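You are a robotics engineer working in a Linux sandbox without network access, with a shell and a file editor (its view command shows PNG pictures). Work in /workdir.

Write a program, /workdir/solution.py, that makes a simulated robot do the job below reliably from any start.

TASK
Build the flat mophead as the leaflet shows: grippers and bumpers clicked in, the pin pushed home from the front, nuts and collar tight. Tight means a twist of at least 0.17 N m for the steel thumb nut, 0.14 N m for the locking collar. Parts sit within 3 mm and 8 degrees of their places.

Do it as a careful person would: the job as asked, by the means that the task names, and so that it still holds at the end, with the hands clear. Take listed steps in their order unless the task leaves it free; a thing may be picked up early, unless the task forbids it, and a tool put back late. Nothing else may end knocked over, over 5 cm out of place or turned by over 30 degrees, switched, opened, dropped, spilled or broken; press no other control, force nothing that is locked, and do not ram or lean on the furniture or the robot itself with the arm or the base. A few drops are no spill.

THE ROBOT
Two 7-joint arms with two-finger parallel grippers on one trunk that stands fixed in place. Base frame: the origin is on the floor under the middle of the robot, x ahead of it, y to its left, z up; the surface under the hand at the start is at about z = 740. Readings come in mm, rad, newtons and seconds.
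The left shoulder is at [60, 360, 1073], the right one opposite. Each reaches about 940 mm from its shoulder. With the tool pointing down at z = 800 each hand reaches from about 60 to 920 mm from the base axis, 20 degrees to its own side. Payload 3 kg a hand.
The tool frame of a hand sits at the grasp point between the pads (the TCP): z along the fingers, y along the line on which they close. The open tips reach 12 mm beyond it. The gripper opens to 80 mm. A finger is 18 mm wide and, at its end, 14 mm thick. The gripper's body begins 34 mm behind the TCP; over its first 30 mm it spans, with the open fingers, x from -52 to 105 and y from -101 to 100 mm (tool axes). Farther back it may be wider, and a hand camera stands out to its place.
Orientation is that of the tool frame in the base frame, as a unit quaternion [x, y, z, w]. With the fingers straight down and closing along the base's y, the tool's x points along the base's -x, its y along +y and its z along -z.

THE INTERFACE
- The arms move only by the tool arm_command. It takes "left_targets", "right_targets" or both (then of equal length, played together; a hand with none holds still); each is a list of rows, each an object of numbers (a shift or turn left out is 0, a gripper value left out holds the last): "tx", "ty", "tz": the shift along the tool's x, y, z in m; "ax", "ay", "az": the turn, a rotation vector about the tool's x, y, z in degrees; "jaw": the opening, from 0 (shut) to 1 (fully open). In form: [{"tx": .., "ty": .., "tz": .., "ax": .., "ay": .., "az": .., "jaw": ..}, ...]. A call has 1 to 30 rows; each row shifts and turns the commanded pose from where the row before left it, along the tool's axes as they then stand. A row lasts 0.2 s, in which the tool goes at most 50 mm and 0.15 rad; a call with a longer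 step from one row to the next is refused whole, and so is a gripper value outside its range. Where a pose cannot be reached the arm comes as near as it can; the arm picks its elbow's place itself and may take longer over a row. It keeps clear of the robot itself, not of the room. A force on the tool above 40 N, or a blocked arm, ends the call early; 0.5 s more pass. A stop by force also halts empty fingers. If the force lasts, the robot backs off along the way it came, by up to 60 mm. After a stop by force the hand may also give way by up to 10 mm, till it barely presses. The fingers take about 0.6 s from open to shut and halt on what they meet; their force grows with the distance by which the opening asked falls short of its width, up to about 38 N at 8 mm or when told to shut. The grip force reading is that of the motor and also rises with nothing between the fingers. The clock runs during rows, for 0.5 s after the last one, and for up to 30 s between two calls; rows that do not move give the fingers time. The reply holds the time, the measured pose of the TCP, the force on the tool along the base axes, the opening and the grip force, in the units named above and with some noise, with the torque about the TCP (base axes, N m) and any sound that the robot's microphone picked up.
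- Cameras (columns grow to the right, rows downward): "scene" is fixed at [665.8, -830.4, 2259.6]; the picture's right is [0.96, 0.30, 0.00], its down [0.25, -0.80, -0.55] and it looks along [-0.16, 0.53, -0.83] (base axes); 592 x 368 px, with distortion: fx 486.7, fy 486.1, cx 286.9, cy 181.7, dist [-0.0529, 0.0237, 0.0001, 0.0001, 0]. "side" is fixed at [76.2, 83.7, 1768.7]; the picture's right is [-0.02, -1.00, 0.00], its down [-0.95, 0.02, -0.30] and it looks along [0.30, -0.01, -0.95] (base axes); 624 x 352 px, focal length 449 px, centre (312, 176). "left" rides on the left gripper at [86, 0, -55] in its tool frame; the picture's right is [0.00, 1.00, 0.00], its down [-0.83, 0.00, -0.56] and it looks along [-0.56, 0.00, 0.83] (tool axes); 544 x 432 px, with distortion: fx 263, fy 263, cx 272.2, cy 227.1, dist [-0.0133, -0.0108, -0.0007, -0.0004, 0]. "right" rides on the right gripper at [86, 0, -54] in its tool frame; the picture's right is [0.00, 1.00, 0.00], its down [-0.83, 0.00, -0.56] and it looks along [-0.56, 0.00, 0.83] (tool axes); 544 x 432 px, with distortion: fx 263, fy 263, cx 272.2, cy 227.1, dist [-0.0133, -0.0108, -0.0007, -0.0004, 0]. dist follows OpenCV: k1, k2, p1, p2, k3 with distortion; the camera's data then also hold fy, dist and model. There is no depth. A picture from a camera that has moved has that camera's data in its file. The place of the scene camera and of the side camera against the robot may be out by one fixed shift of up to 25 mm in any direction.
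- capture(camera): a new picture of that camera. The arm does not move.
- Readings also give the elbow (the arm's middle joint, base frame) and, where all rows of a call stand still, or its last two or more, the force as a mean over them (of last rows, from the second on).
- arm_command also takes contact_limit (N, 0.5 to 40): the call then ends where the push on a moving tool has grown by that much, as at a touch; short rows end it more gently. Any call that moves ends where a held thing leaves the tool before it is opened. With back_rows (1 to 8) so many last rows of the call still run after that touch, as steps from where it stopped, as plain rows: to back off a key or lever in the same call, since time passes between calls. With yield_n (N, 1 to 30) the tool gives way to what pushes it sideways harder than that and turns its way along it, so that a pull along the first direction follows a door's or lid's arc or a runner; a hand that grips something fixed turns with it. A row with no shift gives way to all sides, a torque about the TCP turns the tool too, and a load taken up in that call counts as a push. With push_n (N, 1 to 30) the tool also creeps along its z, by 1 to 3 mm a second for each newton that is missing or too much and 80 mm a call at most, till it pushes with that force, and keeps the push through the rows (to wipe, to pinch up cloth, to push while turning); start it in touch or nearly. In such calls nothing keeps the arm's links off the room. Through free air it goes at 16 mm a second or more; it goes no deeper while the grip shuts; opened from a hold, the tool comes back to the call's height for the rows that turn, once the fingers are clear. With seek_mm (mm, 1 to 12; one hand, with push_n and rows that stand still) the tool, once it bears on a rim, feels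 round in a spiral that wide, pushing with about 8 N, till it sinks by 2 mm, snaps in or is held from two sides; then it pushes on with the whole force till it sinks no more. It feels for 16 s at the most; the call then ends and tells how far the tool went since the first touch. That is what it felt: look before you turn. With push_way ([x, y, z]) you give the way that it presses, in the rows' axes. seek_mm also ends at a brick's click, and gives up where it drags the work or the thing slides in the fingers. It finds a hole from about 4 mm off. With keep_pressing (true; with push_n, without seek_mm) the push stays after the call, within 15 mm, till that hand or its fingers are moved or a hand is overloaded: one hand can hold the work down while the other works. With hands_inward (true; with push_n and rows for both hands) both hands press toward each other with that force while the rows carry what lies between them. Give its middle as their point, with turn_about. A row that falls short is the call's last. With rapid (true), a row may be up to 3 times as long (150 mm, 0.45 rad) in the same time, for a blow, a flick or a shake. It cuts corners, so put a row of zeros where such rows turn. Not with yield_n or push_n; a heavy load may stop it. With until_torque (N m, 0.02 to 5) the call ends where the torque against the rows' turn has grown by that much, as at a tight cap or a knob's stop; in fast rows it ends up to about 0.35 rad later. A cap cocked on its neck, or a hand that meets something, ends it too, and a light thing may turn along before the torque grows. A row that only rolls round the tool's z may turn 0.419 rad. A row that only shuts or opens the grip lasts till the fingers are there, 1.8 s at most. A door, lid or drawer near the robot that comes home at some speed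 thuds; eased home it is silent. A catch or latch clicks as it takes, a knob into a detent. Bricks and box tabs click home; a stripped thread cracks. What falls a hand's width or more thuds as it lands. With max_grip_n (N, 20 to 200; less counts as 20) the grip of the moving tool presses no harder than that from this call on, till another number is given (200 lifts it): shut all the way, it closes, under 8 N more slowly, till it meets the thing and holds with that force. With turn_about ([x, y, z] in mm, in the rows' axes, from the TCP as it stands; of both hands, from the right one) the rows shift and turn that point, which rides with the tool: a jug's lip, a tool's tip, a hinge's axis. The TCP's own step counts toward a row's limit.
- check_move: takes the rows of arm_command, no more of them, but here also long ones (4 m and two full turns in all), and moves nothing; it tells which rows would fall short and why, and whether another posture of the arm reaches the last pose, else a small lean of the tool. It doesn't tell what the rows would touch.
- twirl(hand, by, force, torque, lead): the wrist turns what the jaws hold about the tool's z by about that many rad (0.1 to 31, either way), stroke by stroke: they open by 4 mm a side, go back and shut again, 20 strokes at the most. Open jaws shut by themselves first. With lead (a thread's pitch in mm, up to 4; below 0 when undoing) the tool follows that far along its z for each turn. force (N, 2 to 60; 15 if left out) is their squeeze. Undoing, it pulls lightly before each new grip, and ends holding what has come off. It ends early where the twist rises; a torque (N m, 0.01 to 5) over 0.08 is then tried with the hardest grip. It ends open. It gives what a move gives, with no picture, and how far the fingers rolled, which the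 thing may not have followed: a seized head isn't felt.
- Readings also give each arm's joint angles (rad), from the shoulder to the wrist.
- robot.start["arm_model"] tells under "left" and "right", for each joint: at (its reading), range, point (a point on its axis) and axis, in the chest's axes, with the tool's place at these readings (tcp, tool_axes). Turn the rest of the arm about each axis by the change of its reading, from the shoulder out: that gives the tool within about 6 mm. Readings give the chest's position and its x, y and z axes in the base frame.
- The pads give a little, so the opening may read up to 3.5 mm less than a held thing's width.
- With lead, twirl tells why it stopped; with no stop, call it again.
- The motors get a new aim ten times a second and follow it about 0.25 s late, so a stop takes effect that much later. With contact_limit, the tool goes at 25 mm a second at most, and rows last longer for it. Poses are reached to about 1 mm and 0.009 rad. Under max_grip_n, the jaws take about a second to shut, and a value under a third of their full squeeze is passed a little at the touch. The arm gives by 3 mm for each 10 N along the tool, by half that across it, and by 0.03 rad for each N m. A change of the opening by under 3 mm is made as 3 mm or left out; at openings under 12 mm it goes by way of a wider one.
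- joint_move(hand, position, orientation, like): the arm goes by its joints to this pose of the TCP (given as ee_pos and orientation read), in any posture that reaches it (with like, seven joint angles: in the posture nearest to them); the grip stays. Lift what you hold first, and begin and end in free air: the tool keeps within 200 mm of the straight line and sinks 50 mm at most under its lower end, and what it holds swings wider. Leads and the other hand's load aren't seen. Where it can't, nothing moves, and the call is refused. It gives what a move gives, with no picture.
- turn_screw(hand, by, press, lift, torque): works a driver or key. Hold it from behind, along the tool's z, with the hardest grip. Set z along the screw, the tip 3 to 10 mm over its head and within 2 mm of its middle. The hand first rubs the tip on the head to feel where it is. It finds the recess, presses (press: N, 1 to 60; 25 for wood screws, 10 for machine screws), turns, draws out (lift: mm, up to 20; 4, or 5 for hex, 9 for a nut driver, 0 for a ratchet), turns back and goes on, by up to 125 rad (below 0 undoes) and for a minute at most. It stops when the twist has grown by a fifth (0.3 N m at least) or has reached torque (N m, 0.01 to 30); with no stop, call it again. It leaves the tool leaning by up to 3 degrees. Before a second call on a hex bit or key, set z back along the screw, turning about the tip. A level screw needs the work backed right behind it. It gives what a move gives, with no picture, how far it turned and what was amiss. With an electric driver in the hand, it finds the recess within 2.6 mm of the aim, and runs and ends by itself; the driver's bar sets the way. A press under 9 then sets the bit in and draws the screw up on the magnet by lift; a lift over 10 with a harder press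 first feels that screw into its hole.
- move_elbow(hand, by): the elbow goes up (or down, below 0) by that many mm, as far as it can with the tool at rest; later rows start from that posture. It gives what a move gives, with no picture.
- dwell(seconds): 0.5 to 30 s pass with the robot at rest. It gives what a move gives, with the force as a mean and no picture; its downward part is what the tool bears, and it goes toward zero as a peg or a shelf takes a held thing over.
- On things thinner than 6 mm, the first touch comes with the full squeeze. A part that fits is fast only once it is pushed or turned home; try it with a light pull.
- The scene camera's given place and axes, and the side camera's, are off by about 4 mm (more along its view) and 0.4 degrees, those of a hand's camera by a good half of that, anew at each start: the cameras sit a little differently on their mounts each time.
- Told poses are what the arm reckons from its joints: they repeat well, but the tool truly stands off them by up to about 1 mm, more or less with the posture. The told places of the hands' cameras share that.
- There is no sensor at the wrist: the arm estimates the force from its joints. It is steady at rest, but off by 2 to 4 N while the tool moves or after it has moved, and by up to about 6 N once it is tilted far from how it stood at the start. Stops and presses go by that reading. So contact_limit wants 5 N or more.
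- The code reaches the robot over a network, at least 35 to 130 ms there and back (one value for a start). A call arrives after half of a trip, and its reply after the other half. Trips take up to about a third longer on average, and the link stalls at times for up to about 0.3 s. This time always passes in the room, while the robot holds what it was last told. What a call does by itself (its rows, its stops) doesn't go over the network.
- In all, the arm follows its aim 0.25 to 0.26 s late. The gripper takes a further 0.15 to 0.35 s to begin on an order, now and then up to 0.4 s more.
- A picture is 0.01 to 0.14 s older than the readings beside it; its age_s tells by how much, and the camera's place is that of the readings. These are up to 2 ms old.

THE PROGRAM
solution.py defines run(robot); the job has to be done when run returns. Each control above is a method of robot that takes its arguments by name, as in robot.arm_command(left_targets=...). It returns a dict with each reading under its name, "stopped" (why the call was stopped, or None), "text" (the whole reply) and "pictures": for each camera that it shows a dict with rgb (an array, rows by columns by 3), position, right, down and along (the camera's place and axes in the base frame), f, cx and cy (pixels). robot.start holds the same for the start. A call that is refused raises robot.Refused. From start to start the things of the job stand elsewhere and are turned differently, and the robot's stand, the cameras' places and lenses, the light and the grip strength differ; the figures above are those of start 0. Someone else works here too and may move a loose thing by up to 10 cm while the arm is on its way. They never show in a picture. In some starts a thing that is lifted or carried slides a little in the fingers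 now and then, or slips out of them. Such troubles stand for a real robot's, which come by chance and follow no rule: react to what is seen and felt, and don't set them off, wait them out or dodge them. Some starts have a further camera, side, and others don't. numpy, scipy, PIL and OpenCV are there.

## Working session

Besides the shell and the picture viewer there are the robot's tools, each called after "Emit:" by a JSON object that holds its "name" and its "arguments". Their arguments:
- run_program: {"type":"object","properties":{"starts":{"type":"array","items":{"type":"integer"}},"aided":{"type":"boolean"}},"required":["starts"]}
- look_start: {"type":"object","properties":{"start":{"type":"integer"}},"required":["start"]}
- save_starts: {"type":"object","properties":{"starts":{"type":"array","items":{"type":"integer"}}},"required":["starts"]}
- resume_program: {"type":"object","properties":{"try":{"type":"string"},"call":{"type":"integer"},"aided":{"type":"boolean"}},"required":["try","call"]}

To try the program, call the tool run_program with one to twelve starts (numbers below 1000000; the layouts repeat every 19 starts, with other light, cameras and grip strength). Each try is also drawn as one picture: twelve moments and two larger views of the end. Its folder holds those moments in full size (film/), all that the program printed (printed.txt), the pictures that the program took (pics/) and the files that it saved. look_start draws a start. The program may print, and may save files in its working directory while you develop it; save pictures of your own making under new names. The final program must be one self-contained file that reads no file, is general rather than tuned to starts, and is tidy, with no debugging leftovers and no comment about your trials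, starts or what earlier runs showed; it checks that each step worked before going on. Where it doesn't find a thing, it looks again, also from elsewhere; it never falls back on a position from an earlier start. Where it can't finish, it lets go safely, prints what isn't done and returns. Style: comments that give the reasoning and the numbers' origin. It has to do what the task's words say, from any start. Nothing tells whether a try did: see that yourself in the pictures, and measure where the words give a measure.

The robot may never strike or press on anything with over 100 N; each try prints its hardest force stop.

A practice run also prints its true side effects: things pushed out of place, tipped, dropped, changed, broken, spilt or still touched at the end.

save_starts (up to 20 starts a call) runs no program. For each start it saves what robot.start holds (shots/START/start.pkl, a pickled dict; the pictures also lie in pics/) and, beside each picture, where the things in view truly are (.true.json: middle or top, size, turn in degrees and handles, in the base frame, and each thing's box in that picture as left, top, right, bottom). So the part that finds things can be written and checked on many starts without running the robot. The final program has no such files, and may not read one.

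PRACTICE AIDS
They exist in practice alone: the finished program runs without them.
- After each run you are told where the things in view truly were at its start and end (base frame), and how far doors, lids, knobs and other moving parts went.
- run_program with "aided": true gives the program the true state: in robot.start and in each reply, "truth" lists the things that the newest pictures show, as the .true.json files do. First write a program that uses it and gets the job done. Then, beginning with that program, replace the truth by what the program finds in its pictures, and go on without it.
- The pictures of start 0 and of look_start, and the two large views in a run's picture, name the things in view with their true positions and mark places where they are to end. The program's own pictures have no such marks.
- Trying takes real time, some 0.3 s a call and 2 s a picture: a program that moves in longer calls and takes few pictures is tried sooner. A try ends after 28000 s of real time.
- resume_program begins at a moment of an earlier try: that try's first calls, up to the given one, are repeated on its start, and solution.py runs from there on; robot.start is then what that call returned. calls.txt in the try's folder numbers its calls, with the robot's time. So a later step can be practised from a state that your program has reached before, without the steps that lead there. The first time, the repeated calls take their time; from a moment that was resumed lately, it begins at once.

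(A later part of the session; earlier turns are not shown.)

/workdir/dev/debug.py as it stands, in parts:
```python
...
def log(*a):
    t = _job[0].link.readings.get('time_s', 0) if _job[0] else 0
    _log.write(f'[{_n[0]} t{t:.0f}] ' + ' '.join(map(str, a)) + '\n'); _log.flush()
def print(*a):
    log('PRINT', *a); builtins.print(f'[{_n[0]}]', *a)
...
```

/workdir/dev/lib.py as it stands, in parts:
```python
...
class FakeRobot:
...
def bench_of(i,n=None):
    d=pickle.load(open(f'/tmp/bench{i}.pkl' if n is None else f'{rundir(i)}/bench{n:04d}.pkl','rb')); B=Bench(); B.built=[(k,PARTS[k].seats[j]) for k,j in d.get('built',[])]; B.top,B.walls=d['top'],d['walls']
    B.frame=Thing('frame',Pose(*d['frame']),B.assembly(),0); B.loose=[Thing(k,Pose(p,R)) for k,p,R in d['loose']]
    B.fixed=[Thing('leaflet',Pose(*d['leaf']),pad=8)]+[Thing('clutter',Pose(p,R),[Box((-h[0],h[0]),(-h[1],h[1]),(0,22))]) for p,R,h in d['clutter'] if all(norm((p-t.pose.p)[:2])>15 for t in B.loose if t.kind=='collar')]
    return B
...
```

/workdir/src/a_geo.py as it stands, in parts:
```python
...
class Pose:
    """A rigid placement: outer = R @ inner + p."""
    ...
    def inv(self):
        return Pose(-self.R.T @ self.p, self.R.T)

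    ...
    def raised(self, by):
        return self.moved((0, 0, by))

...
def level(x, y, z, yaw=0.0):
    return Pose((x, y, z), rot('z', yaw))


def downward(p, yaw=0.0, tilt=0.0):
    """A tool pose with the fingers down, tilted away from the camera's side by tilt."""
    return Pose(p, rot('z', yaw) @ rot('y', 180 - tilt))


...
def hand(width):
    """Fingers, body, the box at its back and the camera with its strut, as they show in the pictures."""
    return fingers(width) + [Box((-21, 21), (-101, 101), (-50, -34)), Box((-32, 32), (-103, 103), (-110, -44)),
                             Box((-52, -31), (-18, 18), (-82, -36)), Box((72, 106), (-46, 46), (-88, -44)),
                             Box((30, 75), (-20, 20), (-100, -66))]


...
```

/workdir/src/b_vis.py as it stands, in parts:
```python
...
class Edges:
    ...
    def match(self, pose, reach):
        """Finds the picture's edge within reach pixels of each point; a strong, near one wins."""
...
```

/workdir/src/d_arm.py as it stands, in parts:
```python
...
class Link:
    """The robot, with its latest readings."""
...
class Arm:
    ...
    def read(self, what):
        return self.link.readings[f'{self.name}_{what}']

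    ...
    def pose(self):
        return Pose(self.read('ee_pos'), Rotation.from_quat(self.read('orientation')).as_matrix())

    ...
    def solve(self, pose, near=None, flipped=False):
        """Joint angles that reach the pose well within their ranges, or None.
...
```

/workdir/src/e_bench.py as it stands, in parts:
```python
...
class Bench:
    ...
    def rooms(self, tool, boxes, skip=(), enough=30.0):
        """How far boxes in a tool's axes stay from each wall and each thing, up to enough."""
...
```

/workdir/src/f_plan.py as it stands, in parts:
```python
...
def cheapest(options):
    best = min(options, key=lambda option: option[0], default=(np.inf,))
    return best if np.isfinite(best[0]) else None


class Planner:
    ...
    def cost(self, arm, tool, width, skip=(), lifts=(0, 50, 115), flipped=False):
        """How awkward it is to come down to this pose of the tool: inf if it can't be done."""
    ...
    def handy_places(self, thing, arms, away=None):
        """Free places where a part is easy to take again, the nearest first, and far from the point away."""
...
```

```bash
cd /workdir && cat dev/lib.py dev/w6.py dev/see.py dev/st.py dev/ed.py; python3 dev/lg.py 36/71 300 345 'PLAN|SURVEY|PRINT|STEP' 700
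```

```text
import sys,glob,pickle,os,json
for _f in sorted(glob.glob('/workdir/src/[a-w]_*.py')): exec(compile(open(_f).read(),_f,'exec'))
def overlay(v,fits,size=330,pad=12,name='',box=None):
    items=[(e,f.pose) for f in fits for e in f.edges if e.view is v]
    if box is None:
        px=np.vstack([v.project(P(e.points)) for e,P in items]) if items else np.array([[0,0],v.size])
        lo=np.maximum(px.min(0)-pad,0).astype(int); hi=np.minimum(px.max(0)+pad,v.size).astype(int)
    else: lo,hi=np.array(box[:2]),np.array(box[2:])
    scale=size/max(hi-lo)
    im=(255*(v.rgb[lo[1]:hi[1],lo[0]:hi[0],::-1]/255.)**0.7).astype(np.uint8)
    im=cv2.resize(im,None,fx=scale,fy=scale,interpolation=cv2.INTER_CUBIC)
    for e,P in items:
        for p,w in zip(v.project(P(e.points)),e.weight*(np.abs(e.misses(P))<1)):
            q=(p-lo+0.5)*scale-0.5; cv2.circle(im,tuple((q*4).round().astype(int)),4,(0,255,0) if w>0.3 else (0,0,255),-1,cv2.LINE_AA,2)
    im=cv2.rotate(im,cv2.ROTATE_180); o=np.zeros((size+2,size+2,3),np.uint8); o[:im.shape[0],:im.shape[1]]=im
    cv2.putText(o,name,(3,12),0,0.45,(255,255,255),1)
    return o
def tile(ims,cols,out='/workdir/pics/m1.png'):
    ims=list(ims)
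    while len(ims)%cols: ims.append(ims[0]*0)
    cv2.imwrite(out,np.vstack([np.hstack(ims[i:i+cols]) for i in range(0,len(ims),cols)]))
class FakeRobot:
    def __init__(s,i): s.start=pickle.load(open(f'/workdir/shots/{i}/start.pkl','rb'))
np.set_printoptions(precision=2, suppress=True, linewidth=200)
def loadv(f):
    rgb,p,R,focal,centre,dist,tp,tR=pickle.load(open(f,'rb'))
    v=View(dict(rgb=rgb,position=p,right=R[:,0],down=R[:,1],along=R[:,2],f=focal[0],fy=focal[1],cx=centre[0],cy=centre[1],dist=dist))
    v.tool=Pose(tp,tR); return v
def crops(files,box=(172,230,372,400),size=420,cols=3,gamma=0.7):
    ims=[]
    for f in files:
        v=loadv(f); im=(255*(v.rgb[box[1]:box[3],box[0]:box[2],::-1]/255.)**gamma).astype(np.uint8)
        s=size/im.shape[1]; im=cv2.rotate(cv2.resize(im,None,fx=s,fy=s,interpolation=cv2.INTER_CUBIC),cv2.ROTATE_180)
        cv2.putText(im,os.path.basename(f)[:-4],(3,12),0,0.45,(255,255,255),1); ims.append(im)
    tile(ims,cols)
KIND = {'bare mop frame': 'frame', 'cloth gripper': 'gripper', 'end bumper': 'bumper', 'swivel fork': 'fork', 'saddle clamp': 'clamp',
        'steel thumb nut': 'nut', 'pole socket': 'socket', 'pivot pin': 'pin', 'locking collar': 'collar'}
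def survey_of(i):
    d=glob.glob(f'/workdir/runs/02[678]_start{i+19}')[0]
    vs=[loadv(f) for f in sorted(glob.glob(d+'/v*.pkl'))]
    for v in vs: v.hand=[(fingers(80),v.tool,1.5)]
    return vs,pickle.load(open(d+'/truth.pkl','rb'))
def tint_of(vs):
    Q=mesh(np.arange(330,700,8),np.arange(-400,400,8),[740])
    return np.median(np.vstack([v.sample('log',v.project(Q[v.shows(Q)])[None])[0] for v in vs]),0)
def tinted(i):
    vs,T=survey_of(i)
    for grp in (vs[:4],vs[4:]):
        t=tint_of(grp)
        for v in grp: v.tint=t
    return vs,T
def bench_of(i,n=None):
    d=pickle.load(open(f'/tmp/bench{i}.pkl' if n is None else f'{rundir(i)}/bench{n:04d}.pkl','rb')); B=Bench(); B.built=[(k,PARTS[k].seats[j]) for k,j in d.get('built',[])]; B.top,B.walls=d['top'],d['walls']
    B.frame=Thing('frame',Pose(*d['frame']),B.assembly(),0); B.loose=[Thing(k,Pose(p,R)) for k,p,R in d['loose']]
    B.fixed=[Thing('leaflet',Pose(*d['leaf']),pad=8)]+[Thing('clutter',Pose(p,R),[Box((-h[0],h[0]),(-h[1],h[1]),(0,22))]) for p,R,h in d['clutter'] if all(norm((p-t.pose.p)[:2])>15 for t in B.loose if t.kind=='collar')]
    return B
def rundir(r):
    a,_,b=str(r).partition('/'); return glob.glob(f'/workdir/runs/{int(a):03d}_start{b or "*"}')[0]
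def runview(r,n):
    rgb,p,R,focal,centre,dist,tp,tR,w,tint,name,k,who=pickle.load(open(f'{rundir(r)}/v{n:04d}.pkl','rb'))
    v=View(dict(rgb=cv2.imdecode(rgb,1),position=p,right=R[:,0],down=R[:,1],along=R[:,2],f=focal[0],fy=focal[1],cx=centre[0],cy=centre[1],dist=dist),tint=tint)
    v.tool=Pose(tp,tR); v.hand=[(fingers(w),v.tool,1.5)]; v.who=who; v.name=name; v.w=w; return v
def runtruth(r,n,kind=None):
    T=pickle.load(open(f'{rundir(r)}/truth{n:04d}.pkl','rb')); return [t for t in T if kind is None or KIND.get(t['name'],t['name'])==kind]
def zoom(v,box,size=420,marks=(),name='',gamma=0.7):
    lo,hi=np.array(box[:2]),np.array(box[2:]); scale=size/max(hi-lo)
    im=(255*(v.rgb[lo[1]:hi[1],lo[0]:hi[0],::-1]/255.)**gamma).astype(np.uint8)
    im=cv2.resize(im,None,fx=scale,fy=scale,interpolation=cv2.INTER_CUBIC)
    for px,ws in marks:
        for p,w in zip(px,ws):
            q=(p-lo+0.5)*scale-0.5; cv2.circle(im,tuple((q*4).round().astype(int)),4,(0,255,0) if w>0.3 else (0,0,255),-1,cv2.LINE_AA,2)
    im=cv2.rotate(im,cv2.ROTATE_180); o=np.zeros((size+2,size+2,3),np.uint8); o[:im.shape[0],:im.shape[1]]=im
    cv2.putText(o,name,(3,12),0,0.45,(255,255,255),1); return o
exec(open('/workdir/dev/lib.py').read())
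i=14
B=bench_of(i); link=Link(FakeRobot(i)); arms=[Arm(link,n) for n in('left','right')]; P=Planner(B,arms)
print(B.frame.pose,B.fixed[0].pose,[(t.kind,t.pose) for t in B.loose if t.kind in('socket','nut','collar','pin')],[x.pose for x in B.fixed[1:]])
vs,T=survey_of(i); T=T.get('things',T) if isinstance(T,dict) else T
print([t for t in T if 'socket' in t['name'] or 'nut' in t['name']])
order=list(PARTS); upto='nut'
B.loose=[t for t in B.loose if order.index(t.kind)>=order.index(upto)]
B.set_built([(k,s) for k in order[:order.index(upto)] for s in PARTS[k].seats])
thing=[t for t in B.loose if t.kind=='socket'][0]
axis = thing.pose.R[:, 2]; print(axis)
middle, heading = thing.pose((0, 0, 58)), np.degrees(np.arctan2(axis[1], axis[0]))
places = list(itertools.islice(P.handy_places(thing, thing.pose.p, B.frame.pose.p), 5)); print(places)
names=['wall']*len(B.walls)+[x.kind for x in B.things]+['-']
for arm, tilt in itertools.product(arms, (-25, -35, -42, -48,25,35,42,48)):
    grasp = downward(middle, heading+180*(tilt>0), tilt) @ Pose((0, 0, -2))
    grip=thing.pose.inv@grasp
    r=np.minimum.reduce([B.rooms(grasp.raised(l),hand(44),[thing]) for l in (0,25,50)])
    turned = [place @ level(0, 0, 0, yaw) for place in places for yaw in range(0, 360, 30)]
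    put=cheapest((P.cost(arm, place @ grip, 42, [thing]), place) for place in turned)
    print(arm.name,tilt,grasp,P.cost(arm,grasp,44,[thing]),' '.join(f'{n}:{x:.0f}' for n,x in zip(names,r) if x<8),'low',min(grasp(b.corners)[:,2].min() for b in hand(44)[6:]).round(),[arm.solve(grasp.raised(l)) is not None for l in (0,50,115)],'put',put and (round(put[0]),put[1]@grip), (turned[0]@grip).lean if turned else None)
s=Search(tinted(i)[0]); v=s.near(thing.pose((0,0,48)),2)
tile([zoom(x,np.r_[np.maximum(x.project(thing.pose((0,0,48)))-70,0),np.minimum(x.project(thing.pose((0,0,48)))+70,x.size)].astype(int),420) for x in v],2)
# see.py run "n[:kind],..." [box|full] [size] [cols]
exec(open('/workdir/dev/lib.py').read())
r=sys.argv[1]; ims=[]
F=pickle.load(open(rundir(r)+'/fits.pkl','rb')) if os.path.exists(rundir(r)+'/fits.pkl') else []
size=int(sys.argv[4]) if len(sys.argv)>4 else 420
for item in sys.argv[2].split(','):
    n,_,kind=item.partition(':'); n=int(n); v=runview(r,n)
    fs=[f for f in F if f[0]==n and kind and (kind=='all' or f[1]==kind)]
    if kind!='all' and fs: fs=[max(fs,key=lambda f:f[5])]
    marks=[m for f in fs for m in f[6]]
    b=sys.argv[3] if len(sys.argv)>3 else 'auto'
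    if b=='auto' and marks:
        px=np.vstack([m[0] for m in marks]); box=np.r_[np.maximum(px.min(0)-25,0),np.minimum(px.max(0)+25,v.size)].astype(int)
    else: box=(0,0,544,432) if b in('full','auto') else eval(b)
    ims.append(zoom(v,box,size,marks,f'{n} {v.who[:25]}'))
tile(ims,int(sys.argv[5]) if len(sys.argv)>5 else min(3,len(ims)))
# summary of the runs of one batch
import sys,re,glob
for d in sorted(glob.glob(f'/workdir/runs/{int(sys.argv[1]):03d}_*'),key=lambda d:int(d.split('start')[1])):
    s=int(d.split('start')[1]); L=open(d+'/log.txt').read().split('\n')
    out=[]
    for k,l in enumerate(L):
        m=re.match(r'\[(\d+) t\d+\] +(.*)',l)
        if not m: continue
        t=m[2]
        if 'left the tool' in t and not t.startswith('PRINT'): out.append(f"{m[1]} SLIP {t.split()[0]} z{float(re.search(r'[(][^,]+, [^,]+, ([0-9.]+)',t)[1])-740:.0f}")
        elif t.startswith('PRINT') and not re.match(r'PRINT (slide|cpu|The mophead)',t) and 'slipped' not in t: out.append(f'{m[1]} {t[6:].replace("Trouble: ","")[:70]}')
        elif 'passed its limit' in t: out.append(f"{m[1]} 40N {t.split()[0]}")
        elif 'blocked' in t: out.append(f"{m[1]} BLOCKED {t.split()[0]}")
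    print(s,f'L{s%19}',open(d+'/calls.txt').read().split('\n')[-2].split(' s ')[0],'BUILT' if any('mophead is built' in l for l in L) else 'FAIL','; '.join(out))
def sub(path, old, new):
    s=open(path).read()
    assert s.count(old)==1, (s.count(old), path, old)
    open(path,'w').write(s.replace(old,new))
def between(path, first, last, new):
    s=open(path).read()
    assert s.count(first)==1, (s.count(first), first)
    a=s.index(first); b=s.index(last,a)
    open(path,'w').write(s[:a]+new+s[b:])
A,B,C,D,E,F,G=[f'/workdir/src/{n}.py' for n in ('a_geo','b_vis','c_find','d_arm','e_bench','f_plan','g_job')]
318 STEP (nut 2)
318 PLAN nut None
318 PRINT Trouble: the part was not found or no hand can get at it.
342 SURVEY frame (653.0 63.2 740.0 -96.3 0.0) leaf (865.0 20.0 740.0 -88.5 0.0) ((455.0) (-447.5) (560.0)) {1: (585.0)} [(socket (634.2 -181.9 746.9 -86.2 73.8)) (collar (803.1 -18.1 740.0 0.0 0.0)) (pin (537.0 -48.2 751.4 0.2 0.0)) (nut (543.9 -186.9 740.0 0.0 0.0))] clutter [array([ 675. -196.]) array([546. -32.]) array([549. -56.])]
342 PLAN nut (socket (21.7) left grasp (577.1 -184.6 764.4 -177.3 48.0) w 31.7 seat None tool (514.6 163.3 799.8 -60.3 25.8))
```

```bash
cd /workdir && python3 dev/lg.py 36/67 238 275 . 230
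```

```text
238 FIT refit_frame frame (584.0 36.2 739.6 -90.0 0.2) 0.89 n 388 d [-0.04 0.05 -0.45 -0.04 -0.15 0.01]
238 FIT inspect clamp (583.5 -15.6 757.7 -90.2 0.3) 0.87 n 114 d [ 0.31 -0.5 0.17 0.26 0.03 -0.22]
238 STEP (clamp 2)
238 PLAN clamp (clamp (9.1) left grasp (469.1 204.4 755.0 165.7 0.0) w 28.5 seat (-51.5 0.0 17.5 180.0 0.0) tool (583.9 101.7 772.5 -90.0 0.0))
239 try_routes R J (440.4 -370.7 1035.2 -0.4 19.7) F[-0.3 -1.4 -0.9] w38.6
240 try_routes R 1 (439.9 -368.9 1035.2 0.3 20.3) F[ 0.9 -1.7 -0.9] w38.6
241 try_routes L J (469.5 204.5 870.6 165.6 0.1) F[0 3.7 1.9] w37.4
242 try_routes L 1 (468.5 204.8 869.4 165.7 0.1) F[-0.6 3.3 1.2] w37.4
243 take L 1 (468.6 204.7 869.5 165.7 0.1) F[-0.8 3.4 1.5] w40.3
244 FIT refit clamp (455.6 207.3 740.1 -14.3 0.0) 0.98 n 100 d [ 0.13 -0.52 0.05 0 0 0.02]
244 FIT refit clamp (455.6 207.3 740.1 165.7 0.0) 0.81 n 100 d [-0.13 0.51 0.11 0 0 0.01]
245 take L 3 (469.3 203.9 799.9 165.7 0.1) F[-0.9 3.8 1.3] w40.3
246 FIT refit clamp (455.6 207.3 740.2 -14.2 0.0) 0.93 n 141 d [ 0.04 -0.03 0.19 0 0 0.05]
246 FIT refit clamp (455.7 207.3 740.2 165.8 0.0) 0.76 n 141 d [-0.14 0.03 0.22 0 0 0.06]
247 take L 2 (469.1 204.1 785.2 165.7 0.5) F[-2. 2.6 2.5] w40.3
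248 take L 8 {cl: 8} (469.3 203.8 754.9 165.9 0.2) F[-1. 1.5 1.8] w40.3
249 grip L 1 (469.3 203.7 755.0 165.9 0.1) F[-0.9 1.7 1.8] w28.6
250 FIT grip clamp (455.2 206.7 740.0 -14.5 0.0) 0.88 n 131 d [-0.29 -0.65 -0.04 0 0 -0.25]
250 FIT sight_load held (469.1 203.1 755.3 165.8 0.5) 0.92 n 158 d [ 0.2 -0.01 -0.3 -0.15 0.43 0 ]
251 grip L 2 (469.1 203.4 781.1 165.9 0.1) F[-0.7 1.6 -0.3] w28.6
252 try_routes L J (584.2 101.8 851.1 -90.1 0.2) F[-1.6 2.9 0.4] w28.3
253 FIT sight_load held (583.9 101.6 850.1 -91.1 0.6) 0.51 n 161 d [ 0.06 -0.41 1.05 0.06 -0.22 0.99]
253 FIT sight_load held (583.7 103.1 848.9 -91.3 3.2) 0.40 n 160 d [-1.53 -0.14 1.24 0.28 -2.68 0.19]
253 FIT sight_load held (584.1 100.2 851.5 -91.7 2.2) 0.49 n 160 d [ 1.63 0.24 -1.37 0.39 2.78 0.57]
253 FIT sight_load held (584.1 101.1 845.9 -90.9 0.6) 0.42 n 149 d [-0.45 0.25 1.19 0.32 1.08 -0.23]
253 FIT sight_load held (583.8 97.6 850.9 -91.1 2.4) 0.49 n 134 d [-3.96 -0.01 2.24 0.06 -1.84 -0.04]
253 FIT sight_load held (584.1 99.7 848.8 -91.3 5.5) 0.43 n 145 d [-2.03 0.28 1.19 0.33 1.01 0.16]
253 FIT sight_load held (584.1 101.4 850.9 -91.1 4.5) 0.49 n 163 d [-0.3 0.28 -0.71 -0.13 1.08 0.02]
253 FIT sight_load held (583.7 103.1 848.9 -91.3 3.2) 0.40 n 160 d [-1.53 -0.14 1.24 0.28 -2.68 0.19]
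253 FIT sight_load held (584.1 100.2 851.5 -91.7 2.2) 0.49 n 160 d [ 1.63 0.24 -1.37 0.39 2.78 0.57]
253 FIT sight_load held (584.1 101.1 845.9 -90.9 0.6) 0.42 n 149 d [-0.45 0.25 1.19 0.32 1.08 -0.23]
253 FIT sight_load held (583.8 97.6 850.9 -91.1 2.4) 0.49 n 134 d [-3.96 -0.01 2.24 0.06 -1.84 -0.04]
253 FIT sight_load held (584.1 99.7 848.8 -91.3 5.5) 0.43 n 145 d [-2.03 0.28 1.19 0.33 1.01 0.16]
253 FIT sight_load held (584.1 101.4 850.9 -91.1 4.5) 0.49 n 163 d [-0.3 0.28 -0.71 -0.13 1.08 0.02]
253 PRINT slide clamp [ 0.06 -0.41 1.05] [ 0.06 -0.22 0.99]
253 FIT refit_frame frame (585.1 34.9 739.8 -89.8 0.2) 0.79 n 250 d [ 1.31 1.11 -0.17 -0.11 -0.17 0.18]
254 mount L 2 (585.2 100.5 817.0 -88.2 0.5) F[-0.8 2.5 1.7] w28.3
255 FIT sight_load held (585.6 99.0 816.4 -88.3 0.7) 0.47 n 155 d [-1.12 0.31 0.91 -0.03 0.44 -0.06]
255 FIT sight_load held (585.4 100.6 815.8 -88.2 1.3) 0.33 n 158 d [-1.32 -0.16 0.58 0.04 -1.85 -0.01]
255 FIT sight_load held (585.6 98.2 818.5 -88.2 2.4) 0.50 n 151 d [ 2.3 -0.02 -2.19 -0.03 1.73 -0.08]
255 FIT sight_load held (585.4 100.4 813.7 -88.3 0.4) 0.32 n 154 d [ 1.39 -0.14 -0.35 0.06 -0.72 0 ]
255 FIT sight_load held (585.6 98.5 818.9 -88.2 1.4) 0.45 n 161 d [-0.41 -0.03 0.42 -0.05 0.79 -0.05]
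255 FIT sight_load held (585.6 98.0 815.2 -88.2 6.3) 0.46 n 140 d [-1.04 0 1.07 -0.03 0.73 -0.03]
255 FIT sight_load held (585.6 99.9 818.0 -88.0 3.7) 0.61 n 161 d [ 0.8 0.05 -1.71 -0.07 0.74 -0.27]
255 FIT sight_load held (585.5 100.7 816.5 -87.9 3.4) 0.35 n 159 d [-2.08 -0.13 1.44 -0.07 0.29 -0.06]
255 FIT sight_load held (585.8 96.2 818.6 -87.8 4.3) 0.56 n 133 d [-0.77 0.02 -0.33 0.06 -0.59 -0.17]
255 FIT sight_load held (585.6 99.7 815.8 -87.8 2.5) 0.37 n 156 d [-0.04 -0.01 -0.81 0.01 1.26 -0.13]
255 FIT sight_load held (585.7 96.4 818.7 -87.8 4.2) 0.57 n 134 d [-3.56 -0.04 2.49 0.07 -0.54 -0.18]
255 FIT sight_load held (585.7 99.1 817.4 -87.9 0.5) 0.41 n 159 d [-0.83 -0.01 0.61 0.03 -1.12 -0.11]
255 FIT sight_load held (585.6 100.1 818.7 -88.0 6.4) 0.53 n 165 d [ 0.1 -0.03 -0.74 -0.02 2.27 0.02]
255 PRINT slide clamp [-0.18 0.35 -0.74] [-0.09 -3.82 -0.33]
255 FIT refit_frame frame (585.0 34.8 740.1 -89.7 0.2) 0.89 n 265 d [ 0.11 -0.1 0.06 0.02 -0.16 0.05]
256 lower L 3 (585.1 99.3 811.5 -88.7 3.8) F[-0.2 0 5.8] w28.3
257 lower L 29 {cl: 5} (585.0 98.7 810.7 -88.7 3.8) F[-0.1 -1.3 2.5] w28.3 STOP3 touch
258 lower L 8 {push_n: 8} (584.7 98.9 810.4 -88.7 3.5) F[ 0.6 -2.4 7.5] w28.3
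259 lower L 1 (584.4 99.0 810.0 -88.8 3.8) F[ 1.6 -2.5 3.5] w28.3
260 lower L 8 {push_n: 8 seek_mm: 4} (582.1 98.5 805.7 -89.9 4.0) F[-2.6 1.7 3.9] w28.3 went: [-2.6 -0.6 0.1] | STOP8 it sank and bears again or is held from two sides
261 mount L 3 {cl: 10} (584.1 98.7 816.4 -89.9 3.9) F[-0.6 2.3 -0.7] w28.3
262 mount L 2 (584.3 100.3 815.9 -88.9 3.9) F[-0.9 2.2 0.3] w28.3
263 FIT sight_load held (584.3 99.8 815.6 -89.0 4.2) 0.45 n 162 d [-0.31 -0.09 0.32 -0.11 0.39 0.09]
263 FIT sight_load held (584.2 100.2 814.5 -89.1 5.7) 0.36 n 159 d [-2.74 -0.04 1.15 -0.08 1.45 0.11]
263 FIT sight_load held (583.7 95.3 815.2 -89.0 4.9) 0.49 n 132 d [-1.56 -0.62 0.09 0.04 0.61 0.09]
263 FIT sight_load held (584.3 100.0 813.1 -89.0 5.6) 0.31 n 155 d [-0.04 0.03 -0.47 0.09 1.32 0.05]
263 FIT sight_load held (584.3 96.5 816.4 -89.1 3.8) 0.56 n 133 d [-3.23 -0.04 1.99 0.07 -0.44 0.18]
263 FIT sight_load held (583.8 95.7 815.8 -89.2 10.4) 0.48 n 131 d [-0.86 -0.49 0.5 -0.06 1.58 0.02]
263 FIT sight_load held (584.2 98.3 817.9 -89.4 0.2) 0.41 n 144 d [ 1.73 -0.03 -1.58 -0.08 0.98 0.22]
263 FIT sight_load held (584.3 98.1 815.7 -89.3 1.8) 0.33 n 146 d [-1.5 0.07 0.77 0.04 -1.98 0.17]
263 FIT sight_load held (584.3 99.9 820.0 -89.2 4.6) 0.44 n 175 d [ 6.63 0.09 -3.36 0.08 0.78 0.11]
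263 FIT sight_load held (584.2 99.8 815.6 -89.4 4.2) 0.46 n 162 d [ 3.18 -0.04 -2. 0.1 0.35 0.29]
263 FIT sight_load held (584.3 104.9 824.9 -88.8 7.7) 0.38 n 228 d [ 8.92 0.1 -4.94 -0.04 3.92 -0.38]
263 FIT sight_load held (583.8 95.7 815.8 -89.2 10.4) 0.48 n 131 d [-0.86 -0.49 0.5 -0.06 1.58 0.02]
263 FIT sight_load held (584.2 98.3 817.9 -89.4 0.2) 0.41 n 144 d [ 1.73 -0.03 -1.58 -0.08 0.98 0.22]
263 PRINT slide clamp [-3.54 -0.14 -0.67] [-0.04 -0.06 0.26]
263 FIT refit_frame frame (583.2 34.7 739.7 -89.6 0.2) 0.87 n 258 d [ 0.02 -1.74 -0.27 -0.14 -0.11 0.11]
264 lower L 3 (583.6 101.6 813.1 -88.5 3.8) F[ 0.8 -2. 8.4] w28.3
265 lower L 2 (583.6 101.6 812.8 -88.6 3.4) F[-0.3 -5.5 15.1] w28.3
266 lower L 30 {cl: 5} (583.8 101.4 813.1 -88.6 3.5) F[-0.2 2.1 1.8] w28.3 STOP3 touch
267 lower L 8 {push_n: 8} (584.2 100.0 812.0 -88.7 3.3) F[-1.1 -0.8 8. ] w28.3
268 lower L 1 (584.1 100.2 812.2 -88.7 3.0) F[-1.5 -1.2 3.3] w28.3
269 lower L 8 {push_n: 8 seek_mm: 4} (582.3 99.1 805.6 -88.6 3.4) F[-1.7 1.6 3.2] w28.3 went: [-1.9 -1.2 -6.7] | STOP8 it sank and bears again or is held from two sides
270 mount L 3 {cl: 10} (582.1 98.8 815.7 -88.6 3.5) F[-1.4 2.5 -2.2] w28.3
271 mount L 2 (583.1 104.7 815.7 -88.7 4.1) F[-0.9 1. -0.5] w28.3
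272 FIT sight_load held (582.3 105.2 816.6 -88.5 3.0) 0.53 n 141 d [ 1.07 -0.37 -0.88 -0.08 -0.95 -0.15]
272 FIT sight_load held (582.3 107.1 815.3 -88.4 0.4) 0.40 n 162 d [-1.17 -0.03 1.34 -0.08 -2.86 -0.18]
272 FIT sight_load held (582.4 103.0 816.2 -88.4 1.8) 0.33 n 139 d [ 0.77 -0.03 0.29 0.12 -1.25 -0.14]
272 FIT sight_load held (582.3 105.9 813.9 -88.9 2.5) 0.44 n 158 d [ 0.5 -0.03 -0.28 0.04 -0.5 0.34]
272 FIT sight_load held (582.2 105.2 819.5 -88.5 3.6) 0.32 n 154 d [ 0.1 -0.1 0.05 0.04 0.6 0 ]
272 FIT sight_load held (582.2 107.8 819.9 -88.8 11.7) 0.44 n 177 d [ 3.03 -0.09 -2.91 -0.14 3.64 0.24]
272 FIT sight_load held (582.1 107.2 818.4 -88.6 1.1) 0.53 n 175 d [ 1.87 -0.15 -1.88 0.14 3.1 0.02]
272 FIT sight_load held (582.3 107.1 815.3 -88.4 0.4) 0.40 n 162 d [-1.17 -0.03 1.34 -0.08 -2.86 -0.18]
272 FIT sight_load held (582.4 103.0 816.2 -88.4 1.8) 0.33 n 139 d [ 0.77 -0.03 0.29 0.12 -1.25 -0.14]
272 FIT sight_load held (582.3 105.9 813.9 -88.9 2.5) 0.44 n 158 d [ 0.5 -0.03 -0.28 0.04 -0.5 0.34]
272 FIT sight_load held (582.2 105.2 819.5 -88.5 3.6) 0.32 n 154 d [ 0.1 -0.1 0.05 0.04 0.6 0 ]
272 FIT sight_load held (582.2 107.8 819.9 -88.8 11.7) 0.44 n 177 d [ 3.03 -0.09 -2.91 -0.14 3.64 0.24]
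272 FIT sight_load held (582.1 107.2 818.4 -88.6 1.1) 0.53 n 175 d [ 1.87 -0.15 -1.88 0.14 3.1 0.02]
272 PRINT slide clamp [ 1.07 -0.37 -0.88] [-0.08 -0.95 -0.15]
272 FIT refit_frame frame (582.8 34.8 739.9 -89.6 0.2) 0.88 n 234 d [-0.07 -0.38 -0.06 -0.05 -0.18 -0.02]
273 lower L 3 (584.1 101.0 813.0 -88.1 4.6) F[0.3 1.6 8. ] w28.3
274 lower L 2 (583.8 100.3 812.2 -88.8 4.6) F[ 1.1 -2.7 15.6] w28.3
275 lower L 30 {cl: 5} (583.9 99.6 812.1 -89.0 4.4) F[1. 3.1 1.8] w28.3 STOP3 touch
```

```bash
cd /workdir && python3 dev/see.py 36/67 "250,253,255,250:held,253:held,255:held" "(172,200,372,400)" 400 3
```

```text
(no output)
```

View /workdir/pics/m1.png

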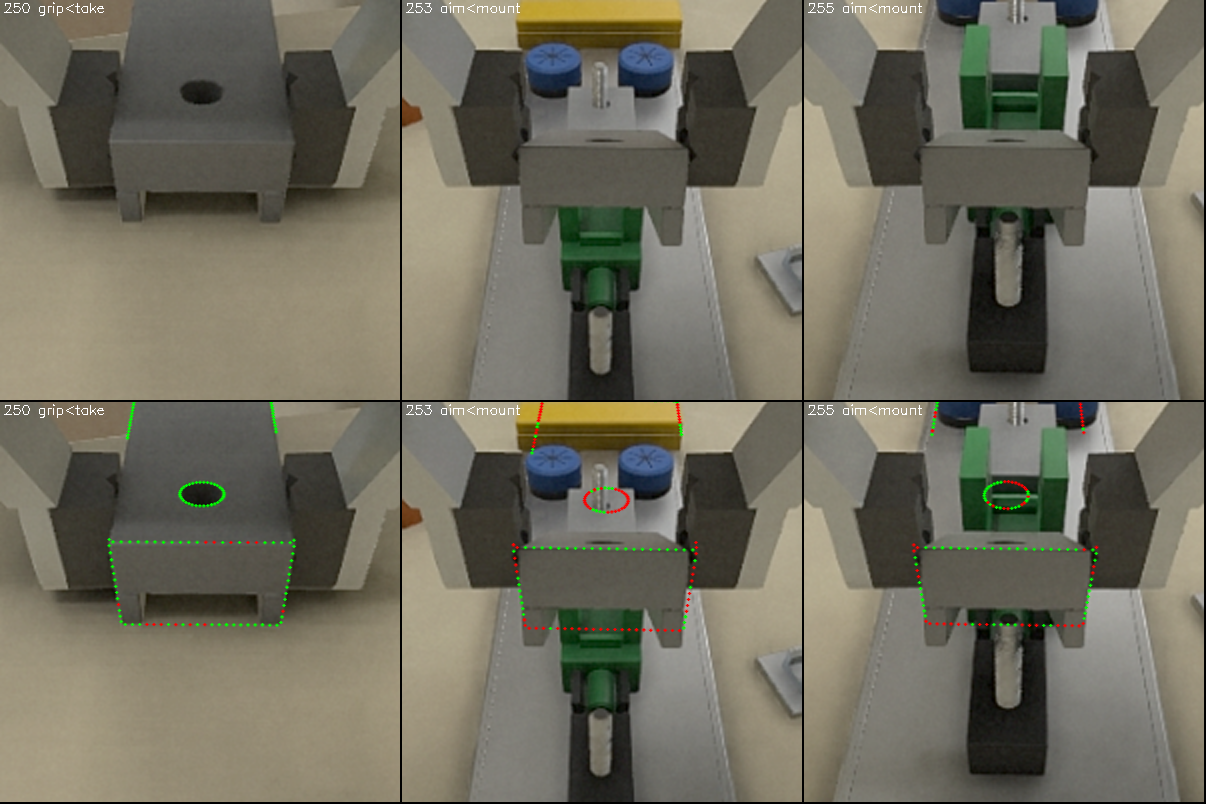

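```bash
cd /workdir && cat > dev/y1.py <<'EOF'
import glob,re,sys,numpy as np
rows=[]
for b in (33,34,35,36):
  for d in sorted(glob.glob(f'/workdir/runs/{b:03d}_*')):
    try: L=open(d+'/log.txt').read().split('\n')
    except: continue
    cur={}; kind=None; first=None; order=[]
    for l in L:
        m=re.match(r'\[(\d+) t\d+\] +FIT (\S+) (\S+) .*share ([0-9.]+) n (\d+)',l)
        if not m: continue
        n,who,k,s=int(m[1]),m[2],m[3],float(m[4])
        if who.startswith('grip'): kind=k
        if who.startswith('sight_load'):
            key=(n,kind,'<grip' in who)
            if key not in cur: order.append(key)
            cur[key]=max(cur.get(key,0),s)
    for key in order:
        if key[2]: first=cur[key]
        else: rows.append((key[1],cur[key]/max(first,.01),cur[key],first,d.split('/')[-1],key[0]))
for kind in sorted({r[0] for r in rows}):
    R=sorted([r for r in rows if r[0]==kind],key=lambda r:r[1])
    print(kind,len(R),np.percentile([r[1] for r in R],[2,10,50]).round(2),[(round(r[1],2),r[2],r[3],r[4][1:3]+'/'+r[4][9:],r[5]) for r in R[:7]])
EOF
python3 dev/y1.py; grep -h "PRINT slide" runs/03[3-6]_*/log.txt | cut -c1-120
```

```text
bumper 145 [0.88 0.96 1.01] [(0.84, 0.74, 0.88, '35/66', 155), (0.86, 0.81, 0.94, '36/68', 151), (0.87, 0.8, 0.92, '36/90', 137), (0.88, 0.81, 0.92, '36/71', 131), (0.92, 0.81, 0.88, '36/109', 138), (0.92, 0.82, 0.89, '35/62', 164), (0.93, 0.82, 0.88, '36/72', 166)]
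clamp 154 [0.61 0.87 0.98] [(0.51, 0.45, 0.89, '33/53', 225), (0.55, 0.51, 0.92, '36/67', 253), (0.58, 0.53, 0.92, '36/67', 272), (0.61, 0.54, 0.89, '33/53', 227), (0.61, 0.56, 0.92, '36/67', 263), (0.66, 0.61, 0.92, '36/67', 255), (0.8, 0.77, 0.96, '35/61', 226)]
collar 66 [0.95 1.   1.05] [(0.91, 0.82, 0.9, '35/58', 515), (0.94, 0.94, 1.0, '35/65', 531), (0.96, 0.94, 0.98, '33/40', 550), (0.98, 0.91, 0.93, '35/66', 528), (0.98, 0.91, 0.93, '36/73', 465), (0.99, 0.99, 1.0, '35/65', 529), (0.99, 0.99, 1.0, '36/71', 533)]
fork 72 [0.88 0.92 0.99] [(0.84, 0.62, 0.74, '35/66', 186), (0.86, 0.75, 0.87, '35/57', 182), (0.9, 0.71, 0.79, '36/114', 184), (0.9, 0.74, 0.82, '36/76', 181), (0.9, 0.75, 0.83, '36/90', 189), (0.9, 0.76, 0.84, '36/71', 185), (0.91, 0.74, 0.81, '36/72', 192)]
gripper 289 [0.95 0.98 1.  ] [(0.61, 0.61, 1.0, '36/71', 107), (0.89, 0.89, 1.0, '35/55', 56), (0.91, 0.91, 1.0, '33/41', 136), (0.92, 0.9, 0.98, '35/58', 53), (0.94, 0.92, 0.98, '33/40', 125), (0.94, 0.94, 1.0, '35/56', 57), (0.95, 0.94, 0.99, '33/47', 108)]
nut 144 [0.84 0.93 1.02] [(0.18, 0.16, 0.87, '33/40', 367), (0.78, 0.68, 0.87, '33/54', 255), (0.84, 0.74, 0.88, '35/57', 308), (0.84, 0.74, 0.88, '35/57', 310), (0.86, 0.72, 0.84, '36/114', 311), (0.88, 0.74, 0.84, '36/114', 313), (0.89, 0.77, 0.87, '33/40', 412)]
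pin 143 [0.85 0.93 1.07] [(0.71, 0.47, 0.66, '36/68', 418), (0.84, 0.59, 0.7, '36/95', 407), (0.84, 0.59, 0.7, '36/95', 417), (0.86, 0.71, 0.83, '35/60', 438), (0.89, 0.62, 0.7, '36/95', 415), (0.89, 0.78, 0.88, '35/57', 511), (0.89, 0.8, 0.9, '35/59', 465)]
socket 86 [0.38 0.8  0.96] [(0.32, 0.29, 0.92, '35/65', 408), (0.32, 0.29, 0.92, '35/65', 413), (0.41, 0.37, 0.9, '35/58', 393), (0.43, 0.4, 0.92, '35/65', 417), (0.48, 0.43, 0.9, '35/58', 403), (0.49, 0.44, 0.9, '35/58', 397), (0.69, 0.66, 0.95, '36/114', 374)]
[371 t635] PRINT slide nut [0.1 0.  3.3] [-0.15 -1.   -0.01]
[469 t928] PRINT slide socket [1.4  0.07 0.02] [ 0.77 -0.97 -0.78]
[497 t962] PRINT slide pin [-2.88  0.06  2.49] [ 0.07 -2.8  -0.68]
[253 t321] PRINT slide clamp [-0.26 -0.04  2.51] [0.08 0.68 0.12]
[165 t200] PRINT slide bumper [-0.1  -0.1   0.54] [0.18 0.87 0.21]
[80 t112] PRINT slide gripper [0.15 0.04 3.6 ] [-0.02  1.28 -0.  ]
[412 t866] PRINT slide pin [-0.26 -1.26  0.47] [ 0.27 -0.3  -0.13]
[419 t878] PRINT slide pin [-0.18 -1.3   0.31] [ 0.39  0.05 -0.22]
[392 t827] PRINT slide socket [ 0.57  0.23 -0.77] [ 0.26 -0.97  0.31]
[430 t883] PRINT slide pin [ 2.47 -0.29 -2.05] [ 0.09  3.77 -0.26]
[442 t885] PRINT slide pin [-0.92 -0.54  1.36] [ 0.11 -7.01 -0.05]
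[203 t240] PRINT slide clamp [-0.16 -0.03  2.13] [-0.01 -2.13  0.19]
[225 t267] PRINT slide clamp [ 0.23 -0.1   0.66] [ 0.05 -6.6  -0.04]
[227 t268] PRINT slide clamp [-0.9   0.33  1.25] [ 0.07  2.77 -0.29]
[317 t560] PRINT slide nut [ 0.85 -0.08  1.  ] [0.1  1.87 0.  ]
[392 t830] PRINT slide socket [0.43 0.09 0.03] [ 0.04 -3.61  0.4 ]
[434 t906] PRINT slide pin [ 0.9   0.81 -0.97] [-0.26  0.02  0.12]
[156 t202] PRINT slide bumper [-0.08 -0.09  1.55] [ 0.01 -0.35  0.04]
[248 t312] PRINT slide nut [ 0.6   0.06 -0.22] [ 0.03 -5.51 -0.  ]
[393 t889] PRINT slide socket [ 0.04 -0.02  4.22] [ 0.42 -0.59 -0.08]
[397 t894] PRINT slide socket [0.1  0.03 1.27] [ 0.14 -0.23 -0.07]
[403 t902] PRINT slide socket [-0.35 -0.06  1.76] [0.01 0.85 0.  ]
[477 t1004] PRINT slide pin [0.35 0.02 0.41] [-0.43 -4.93  0.34]
[246 t328] PRINT slide nut [ 0.45  0.07 -0.03] [ 0.11 -5.12 -0.  ]
[465 t955] PRINT slide pin [-2.43  0.1   1.5 ] [-0.07 -0.55  0.05]
[340 t609] PRINT slide nut [-0.06 -0.03  0.02] [ 0.07 -5.16  0.  ]
[164 t205] PRINT slide bumper [-0.1   0.09  0.56] [ 0.    0.85 -0.15]
[418 t894] PRINT slide pin [-0.85 -1.35  0.86] [ 0.48  0.16 -0.31]
[432 t869] PRINT slide pin [-3.1   1.08  2.32] [-0.28 -4.92  0.75]
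[413 t852] PRINT slide socket [-0.71 -0.01  3.75] [-0.1  -0.19  0.07]
[417 t859] PRINT slide socket [ 2.04 -0.12 -0.2 ] [-0.32 -3.13  0.04]
[495 t979] PRINT slide pin [-0.9  -1.3   0.87] [ 0.42  0.1  -0.27]
[155 t204] PRINT slide bumper [0.44 0.39 2.34] [-0.11 -2.63 -0.33]
[157 t206] PRINT slide bumper [-0.6  -0.3   1.73] [0.17 2.54 0.69]
[390 t839] PRINT slide socket [0.54 0.33 0.31] [ 0.07 -1.19  0.51]
[211 t252] PRINT slide clamp [-0.47  0.01  1.57] [0.09 1.22 0.03]
[33 t56] PRINT slide pin [-0.44  0.05  1.61] [-0.08 -3.99  0.39]
[253 t339] PRINT slide clamp [ 0.06 -0.41  1.05] [ 0.06 -0.22  0.99]
[255 t341] PRINT slide clamp [-0.18  0.35 -0.74] [-0.09 -3.82 -0.33]
[263 t355] PRINT slide clamp [-3.54 -0.14 -0.67] [-0.04 -0.06  0.26]
[272 t369] PRINT slide clamp [ 1.07 -0.37 -0.88] [-0.08 -0.95 -0.15]
[511 t1043] PRINT slide pin [ 1.64  0.46 -0.86] [-0.03 -5.8  -0.05]
[426 t904] PRINT slide pin [-1.63 -1.    1.64] [ 0.78  2.06 -0.46]
[428 t906] PRINT slide pin [-0.6   0.32  0.6 ] [ 0.22  8.06 -0.23]
[443 t919] PRINT slide pin [-2.15 -0.04  1.42] [-0.02 -1.98  0.11]
[357 t641] PRINT slide socket [1.12 0.1  0.06] [ 0.07 -1.98  0.08]
[210 t281] PRINT slide clamp [-0.16 -0.12  2.28] [-0.12 -0.11  0.31]
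[465 t962] PRINT slide collar [-0.28 -0.1   0.6 ] [-0.03 -1.53 -0.  ]
[407 t855] PRINT slide pin [ 0.6   1.07 -0.6 ] [-0.23  0.05  0.11]
```

```bash
cd /workdir && cat > dev/y2.py <<'EOF'
exec(open('/workdir/dev/lib.py').read())
r,n=sys.argv[1],int(sys.argv[2])
B=bench_of(r,n); link=Link(FakeRobot(int(r.split('/')[1])%19)); arms=[Arm(link,x) for x in('left','right')]; P=Planner(B,arms)
print(B.frame.pose,[(t.kind,t.pose) for t in B.loose],[(x.pose,x.shape[0].hi) for x in B.fixed[1:]])
thing=[t for t in B.loose if t.kind=='socket'][0]
axis = thing.pose.R[:, 2]; print(axis, thing.tipped)
middle, heading = thing.pose((0, 0, 58)), np.degrees(np.arctan2(axis[1], axis[0]))
names=['wall']*len(B.walls)+[x.kind for x in B.things]+['-']
for arm, tilt in itertools.product(arms, (-25, -35, -42, -48)):
    places=list(itertools.islice(P.handy_places(thing, [arm], B.frame.pose.p), 6))
    grasp = downward(middle, heading, tilt) @ Pose((0, 0, -2))
    grip=thing.pose.inv@grasp
    r=np.minimum.reduce([B.rooms(grasp.raised(l),hand(44),[thing]) for l in (0,25,50)])
    turned = [place @ level(0, 0, 0, yaw) for place in places for yaw in range(0, 360, 30)]
    put=cheapest((P.cost(arm, place @ grip, 42, [thing]), place) for place in turned)
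    print(arm.name,tilt,grasp,P.cost(arm,grasp,44,[thing]),' '.join(f'{n}:{x:.0f}' for n,x in zip(names,r) if x<8),'low',min(grasp(b.corners)[:,2].min() for b in hand(44)[6:]).round(),[arm.solve(grasp.raised(l)) is not None for l in (0,50,115)],'put',put and (round(put[0]),put[1]@grip))
EOF
python3 dev/y2.py 36/71 318; python3 dev/y2.py 36/71 342;  python3 dev/y2.py 36/109 317
```

```text
(653.5, 65.5, 740.0; yaw -96.5, lean 0.0) [('socket', (634.9, -181.7, 748.9; yaw -59.6, lean 80.3)), ('collar', (803.1, -18.4, 740.0; yaw 0.0, lean 0.0)), ('pin', (536.9, -47.8, 751.6; yaw 5.3, lean 6.7))] [((674.9, -195.6, 740.0; yaw 12.5, lean 0.0), array([25.22, 31.45, 22.  ])), ((554.9, -56.6, 740.0; yaw 4.8, lean 0.0), array([20.55,  7.16, 22.  ])), ((545.0, -33.7, 740.0; yaw -0.0, lean 0.0), array([25.  ,  3.75, 22.  ]))]
[-0.98 -0.05  0.17] True
left -25 (576.9, -184.7, 760.4; yaw -177.0, lean 25.0) inf  low 771.0 [True, True, True] put None
left -35 (576.6, -184.8, 760.2; yaw -177.0, lean 35.0) inf  low 760.0 [True, True, True] put (0, (788.8, 263.3, 799.4; yaw -35.0, lean 45.3))
left -42 (576.5, -184.8, 760.1; yaw -177.0, lean 42.0) inf  low 752.0 [True, True, True] put (0, (789.0, 263.2, 799.6; yaw -35.0, lean 38.3))
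left -48 (576.3, -184.8, 759.9; yaw -177.0, lean 48.0) inf  low 745.0 [True, True, True] put (0, (789.1, 263.1, 799.7; yaw -35.0, lean 32.3))
right -25 (576.9, -184.7, 760.4; yaw -177.0, lean 25.0) inf  low 771.0 [True, False, True] put None
right -35 (576.6, -184.8, 760.2; yaw -177.0, lean 35.0) inf  low 760.0 [False, True, True] put (1, (564.2, -188.7, 799.4; yaw 55.0, lean 45.3))
right -42 (576.5, -184.8, 760.1; yaw -177.0, lean 42.0) inf  low 752.0 [False, False, True] put (1, (564.3, -188.5, 799.6; yaw 55.0, lean 38.3))
right -48 (576.3, -184.8, 759.9; yaw -177.0, lean 48.0) inf  low 745.0 [False, False, True] put (0, (564.4, -188.4, 799.7; yaw 55.0, lean 32.3))
(653.0, 63.2, 740.0; yaw -96.3, lean 0.0) [('socket', (634.2, -181.9, 746.9; yaw -86.2, lean 73.8)), ('collar', (803.1, -18.1, 740.0; yaw 0.0, lean 0.0)), ('pin', (537.0, -48.2, 751.4; yaw 0.2, lean 0.0)), ('nut', (543.9, -186.9, 740.0; yaw 0.0, lean 0.0))] [((674.6, -196.0, 740.0; yaw 15.3, lean 0.0), array([26.09, 31.35, 22.  ])), ((546.2, -32.5, 740.0; yaw -0.0, lean 0.0), array([26.25,  5.  , 22.  ])), ((548.8, -56.2, 740.0; yaw 90.0, lean 0.0), array([ 3.75, 26.25, 22.  ]))]
[-0.96 -0.04  0.28] True
left -25 (577.7, -184.6, 764.9; yaw -177.3, lean 25.0) inf  low 776.0 [True, True, True] put (1, (515.0, 164.0, 799.3; yaw -90.3, lean 48.8))
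left -35 (577.4, -184.6, 764.7; yaw -177.3, lean 35.0) inf  low 764.0 [True, True, True] put (1, (514.4, 163.6, 799.6; yaw -60.3, lean 38.8))
left -42 (577.2, -184.6, 764.6; yaw -177.3, lean 42.0) inf  low 757.0 [True, True, True] put (1, (514.5, 163.4, 799.7; yaw -60.3, lean 31.8))
left -48 (577.1, -184.6, 764.4; yaw -177.3, lean 48.0) 9.313219578125608 nut:5 low 750.0 [True, True, True] put (0, (514.6, 163.3, 799.8; yaw -60.3, lean 25.8))
right -25 (577.7, -184.6, 764.9; yaw -177.3, lean 25.0) inf  low 776.0 [True, False, True] put (1, (639.2, -313.8, 799.3; yaw 59.7, lean 48.8))
right -35 (577.4, -184.6, 764.7; yaw -177.3, lean 35.0) inf  low 764.0 [False, True, True] put (1, (638.9, -313.1, 799.6; yaw 29.7, lean 38.8))
right -42 (577.2, -184.6, 764.6; yaw -177.3, lean 42.0) inf  low 757.0 [False, False, True] put (0, (639.1, -313.0, 799.7; yaw 29.7, lean 31.8))
right -48 (577.1, -184.6, 764.4; yaw -177.3, lean 48.0) inf nut:5 low 750.0 [False, False, True] put (0, (639.2, -312.9, 799.8; yaw 29.7, lean 25.8))
(652.4, 62.1, 740.0; yaw -96.2, lean 0.0) [('socket', (631.7, -179.6, 747.1; yaw -74.6, lean 73.4)), ('collar', (801.5, -14.3, 740.0; yaw 0.0, lean 0.0)), ('pin', (535.9, -45.8, 749.3; yaw 3.0, lean 4.0))] [((671.4, -191.9, 740.0; yaw 15.3, lean 0.0), array([25.43, 29.6 , 22.  ])), ((545.0, -55.0, 740.0; yaw 3.2, lean 0.0), array([25.38,  6.24, 22.  ])), ((542.5, -181.2, 740.0; yaw 90.0, lean 0.0), array([ 8.75, 10.  , 22.  ])), ((571.5, -165.0, 740.0; yaw 11.3, lean 0.0), array([16.67,  3.19, 22.  ])), ((555.0, -32.5, 740.0; yaw 90.0, lean 0.0), array([ 2.5, 10. , 22. ]))]
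[-0.96 -0.04  0.29] True
left -25 (575.3, -181.7, 765.5; yaw -177.9, lean 25.0) inf clutter:-4 low 776.0 [True, True, True] put (1, (536.8, 266.3, 799.3; yaw -63.9, lean 48.4))
left -35 (575.0, -181.8, 765.3; yaw -177.9, lean 35.0) inf clutter:-4 low 765.0 [True, True, True] put (1, (512.0, 166.1, 799.6; yaw -63.9, lean 38.4))
left -42 (574.8, -181.8, 765.2; yaw -177.9, lean 42.0) inf clutter:6 clutter:-4 low 757.0 [True, True, True] put (0, (536.6, 265.6, 799.7; yaw -33.9, lean 31.4))
left -48 (574.7, -181.8, 765.0; yaw -177.9, lean 48.0) inf clutter:3 clutter:-4 low 750.0 [True, True, True] put (0, (536.8, 265.5, 799.8; yaw -33.9, lean 25.4))
right -25 (575.3, -181.7, 765.5; yaw -177.9, lean 25.0) inf clutter:-4 low 776.0 [True, False, True] put (1, (586.7, -261.2, 799.3; yaw 56.1, lean 48.4))
right -35 (575.0, -181.8, 765.3; yaw -177.9, lean 35.0) inf clutter:-4 low 765.0 [False, True, True] put (1, (586.8, -261.0, 799.6; yaw 56.1, lean 38.4))
right -42 (574.8, -181.8, 765.2; yaw -177.9, lean 42.0) inf clutter:6 clutter:-4 low 757.0 [False, True, True] put (1, (586.9, -260.9, 799.7; yaw 56.1, lean 31.4))
right -48 (574.7, -181.8, 765.0; yaw -177.9, lean 48.0) inf clutter:3 clutter:-4 low 750.0 [False, True, True] put (0, (587.0, -260.7, 799.8; yaw 56.1, lean 25.4))
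```

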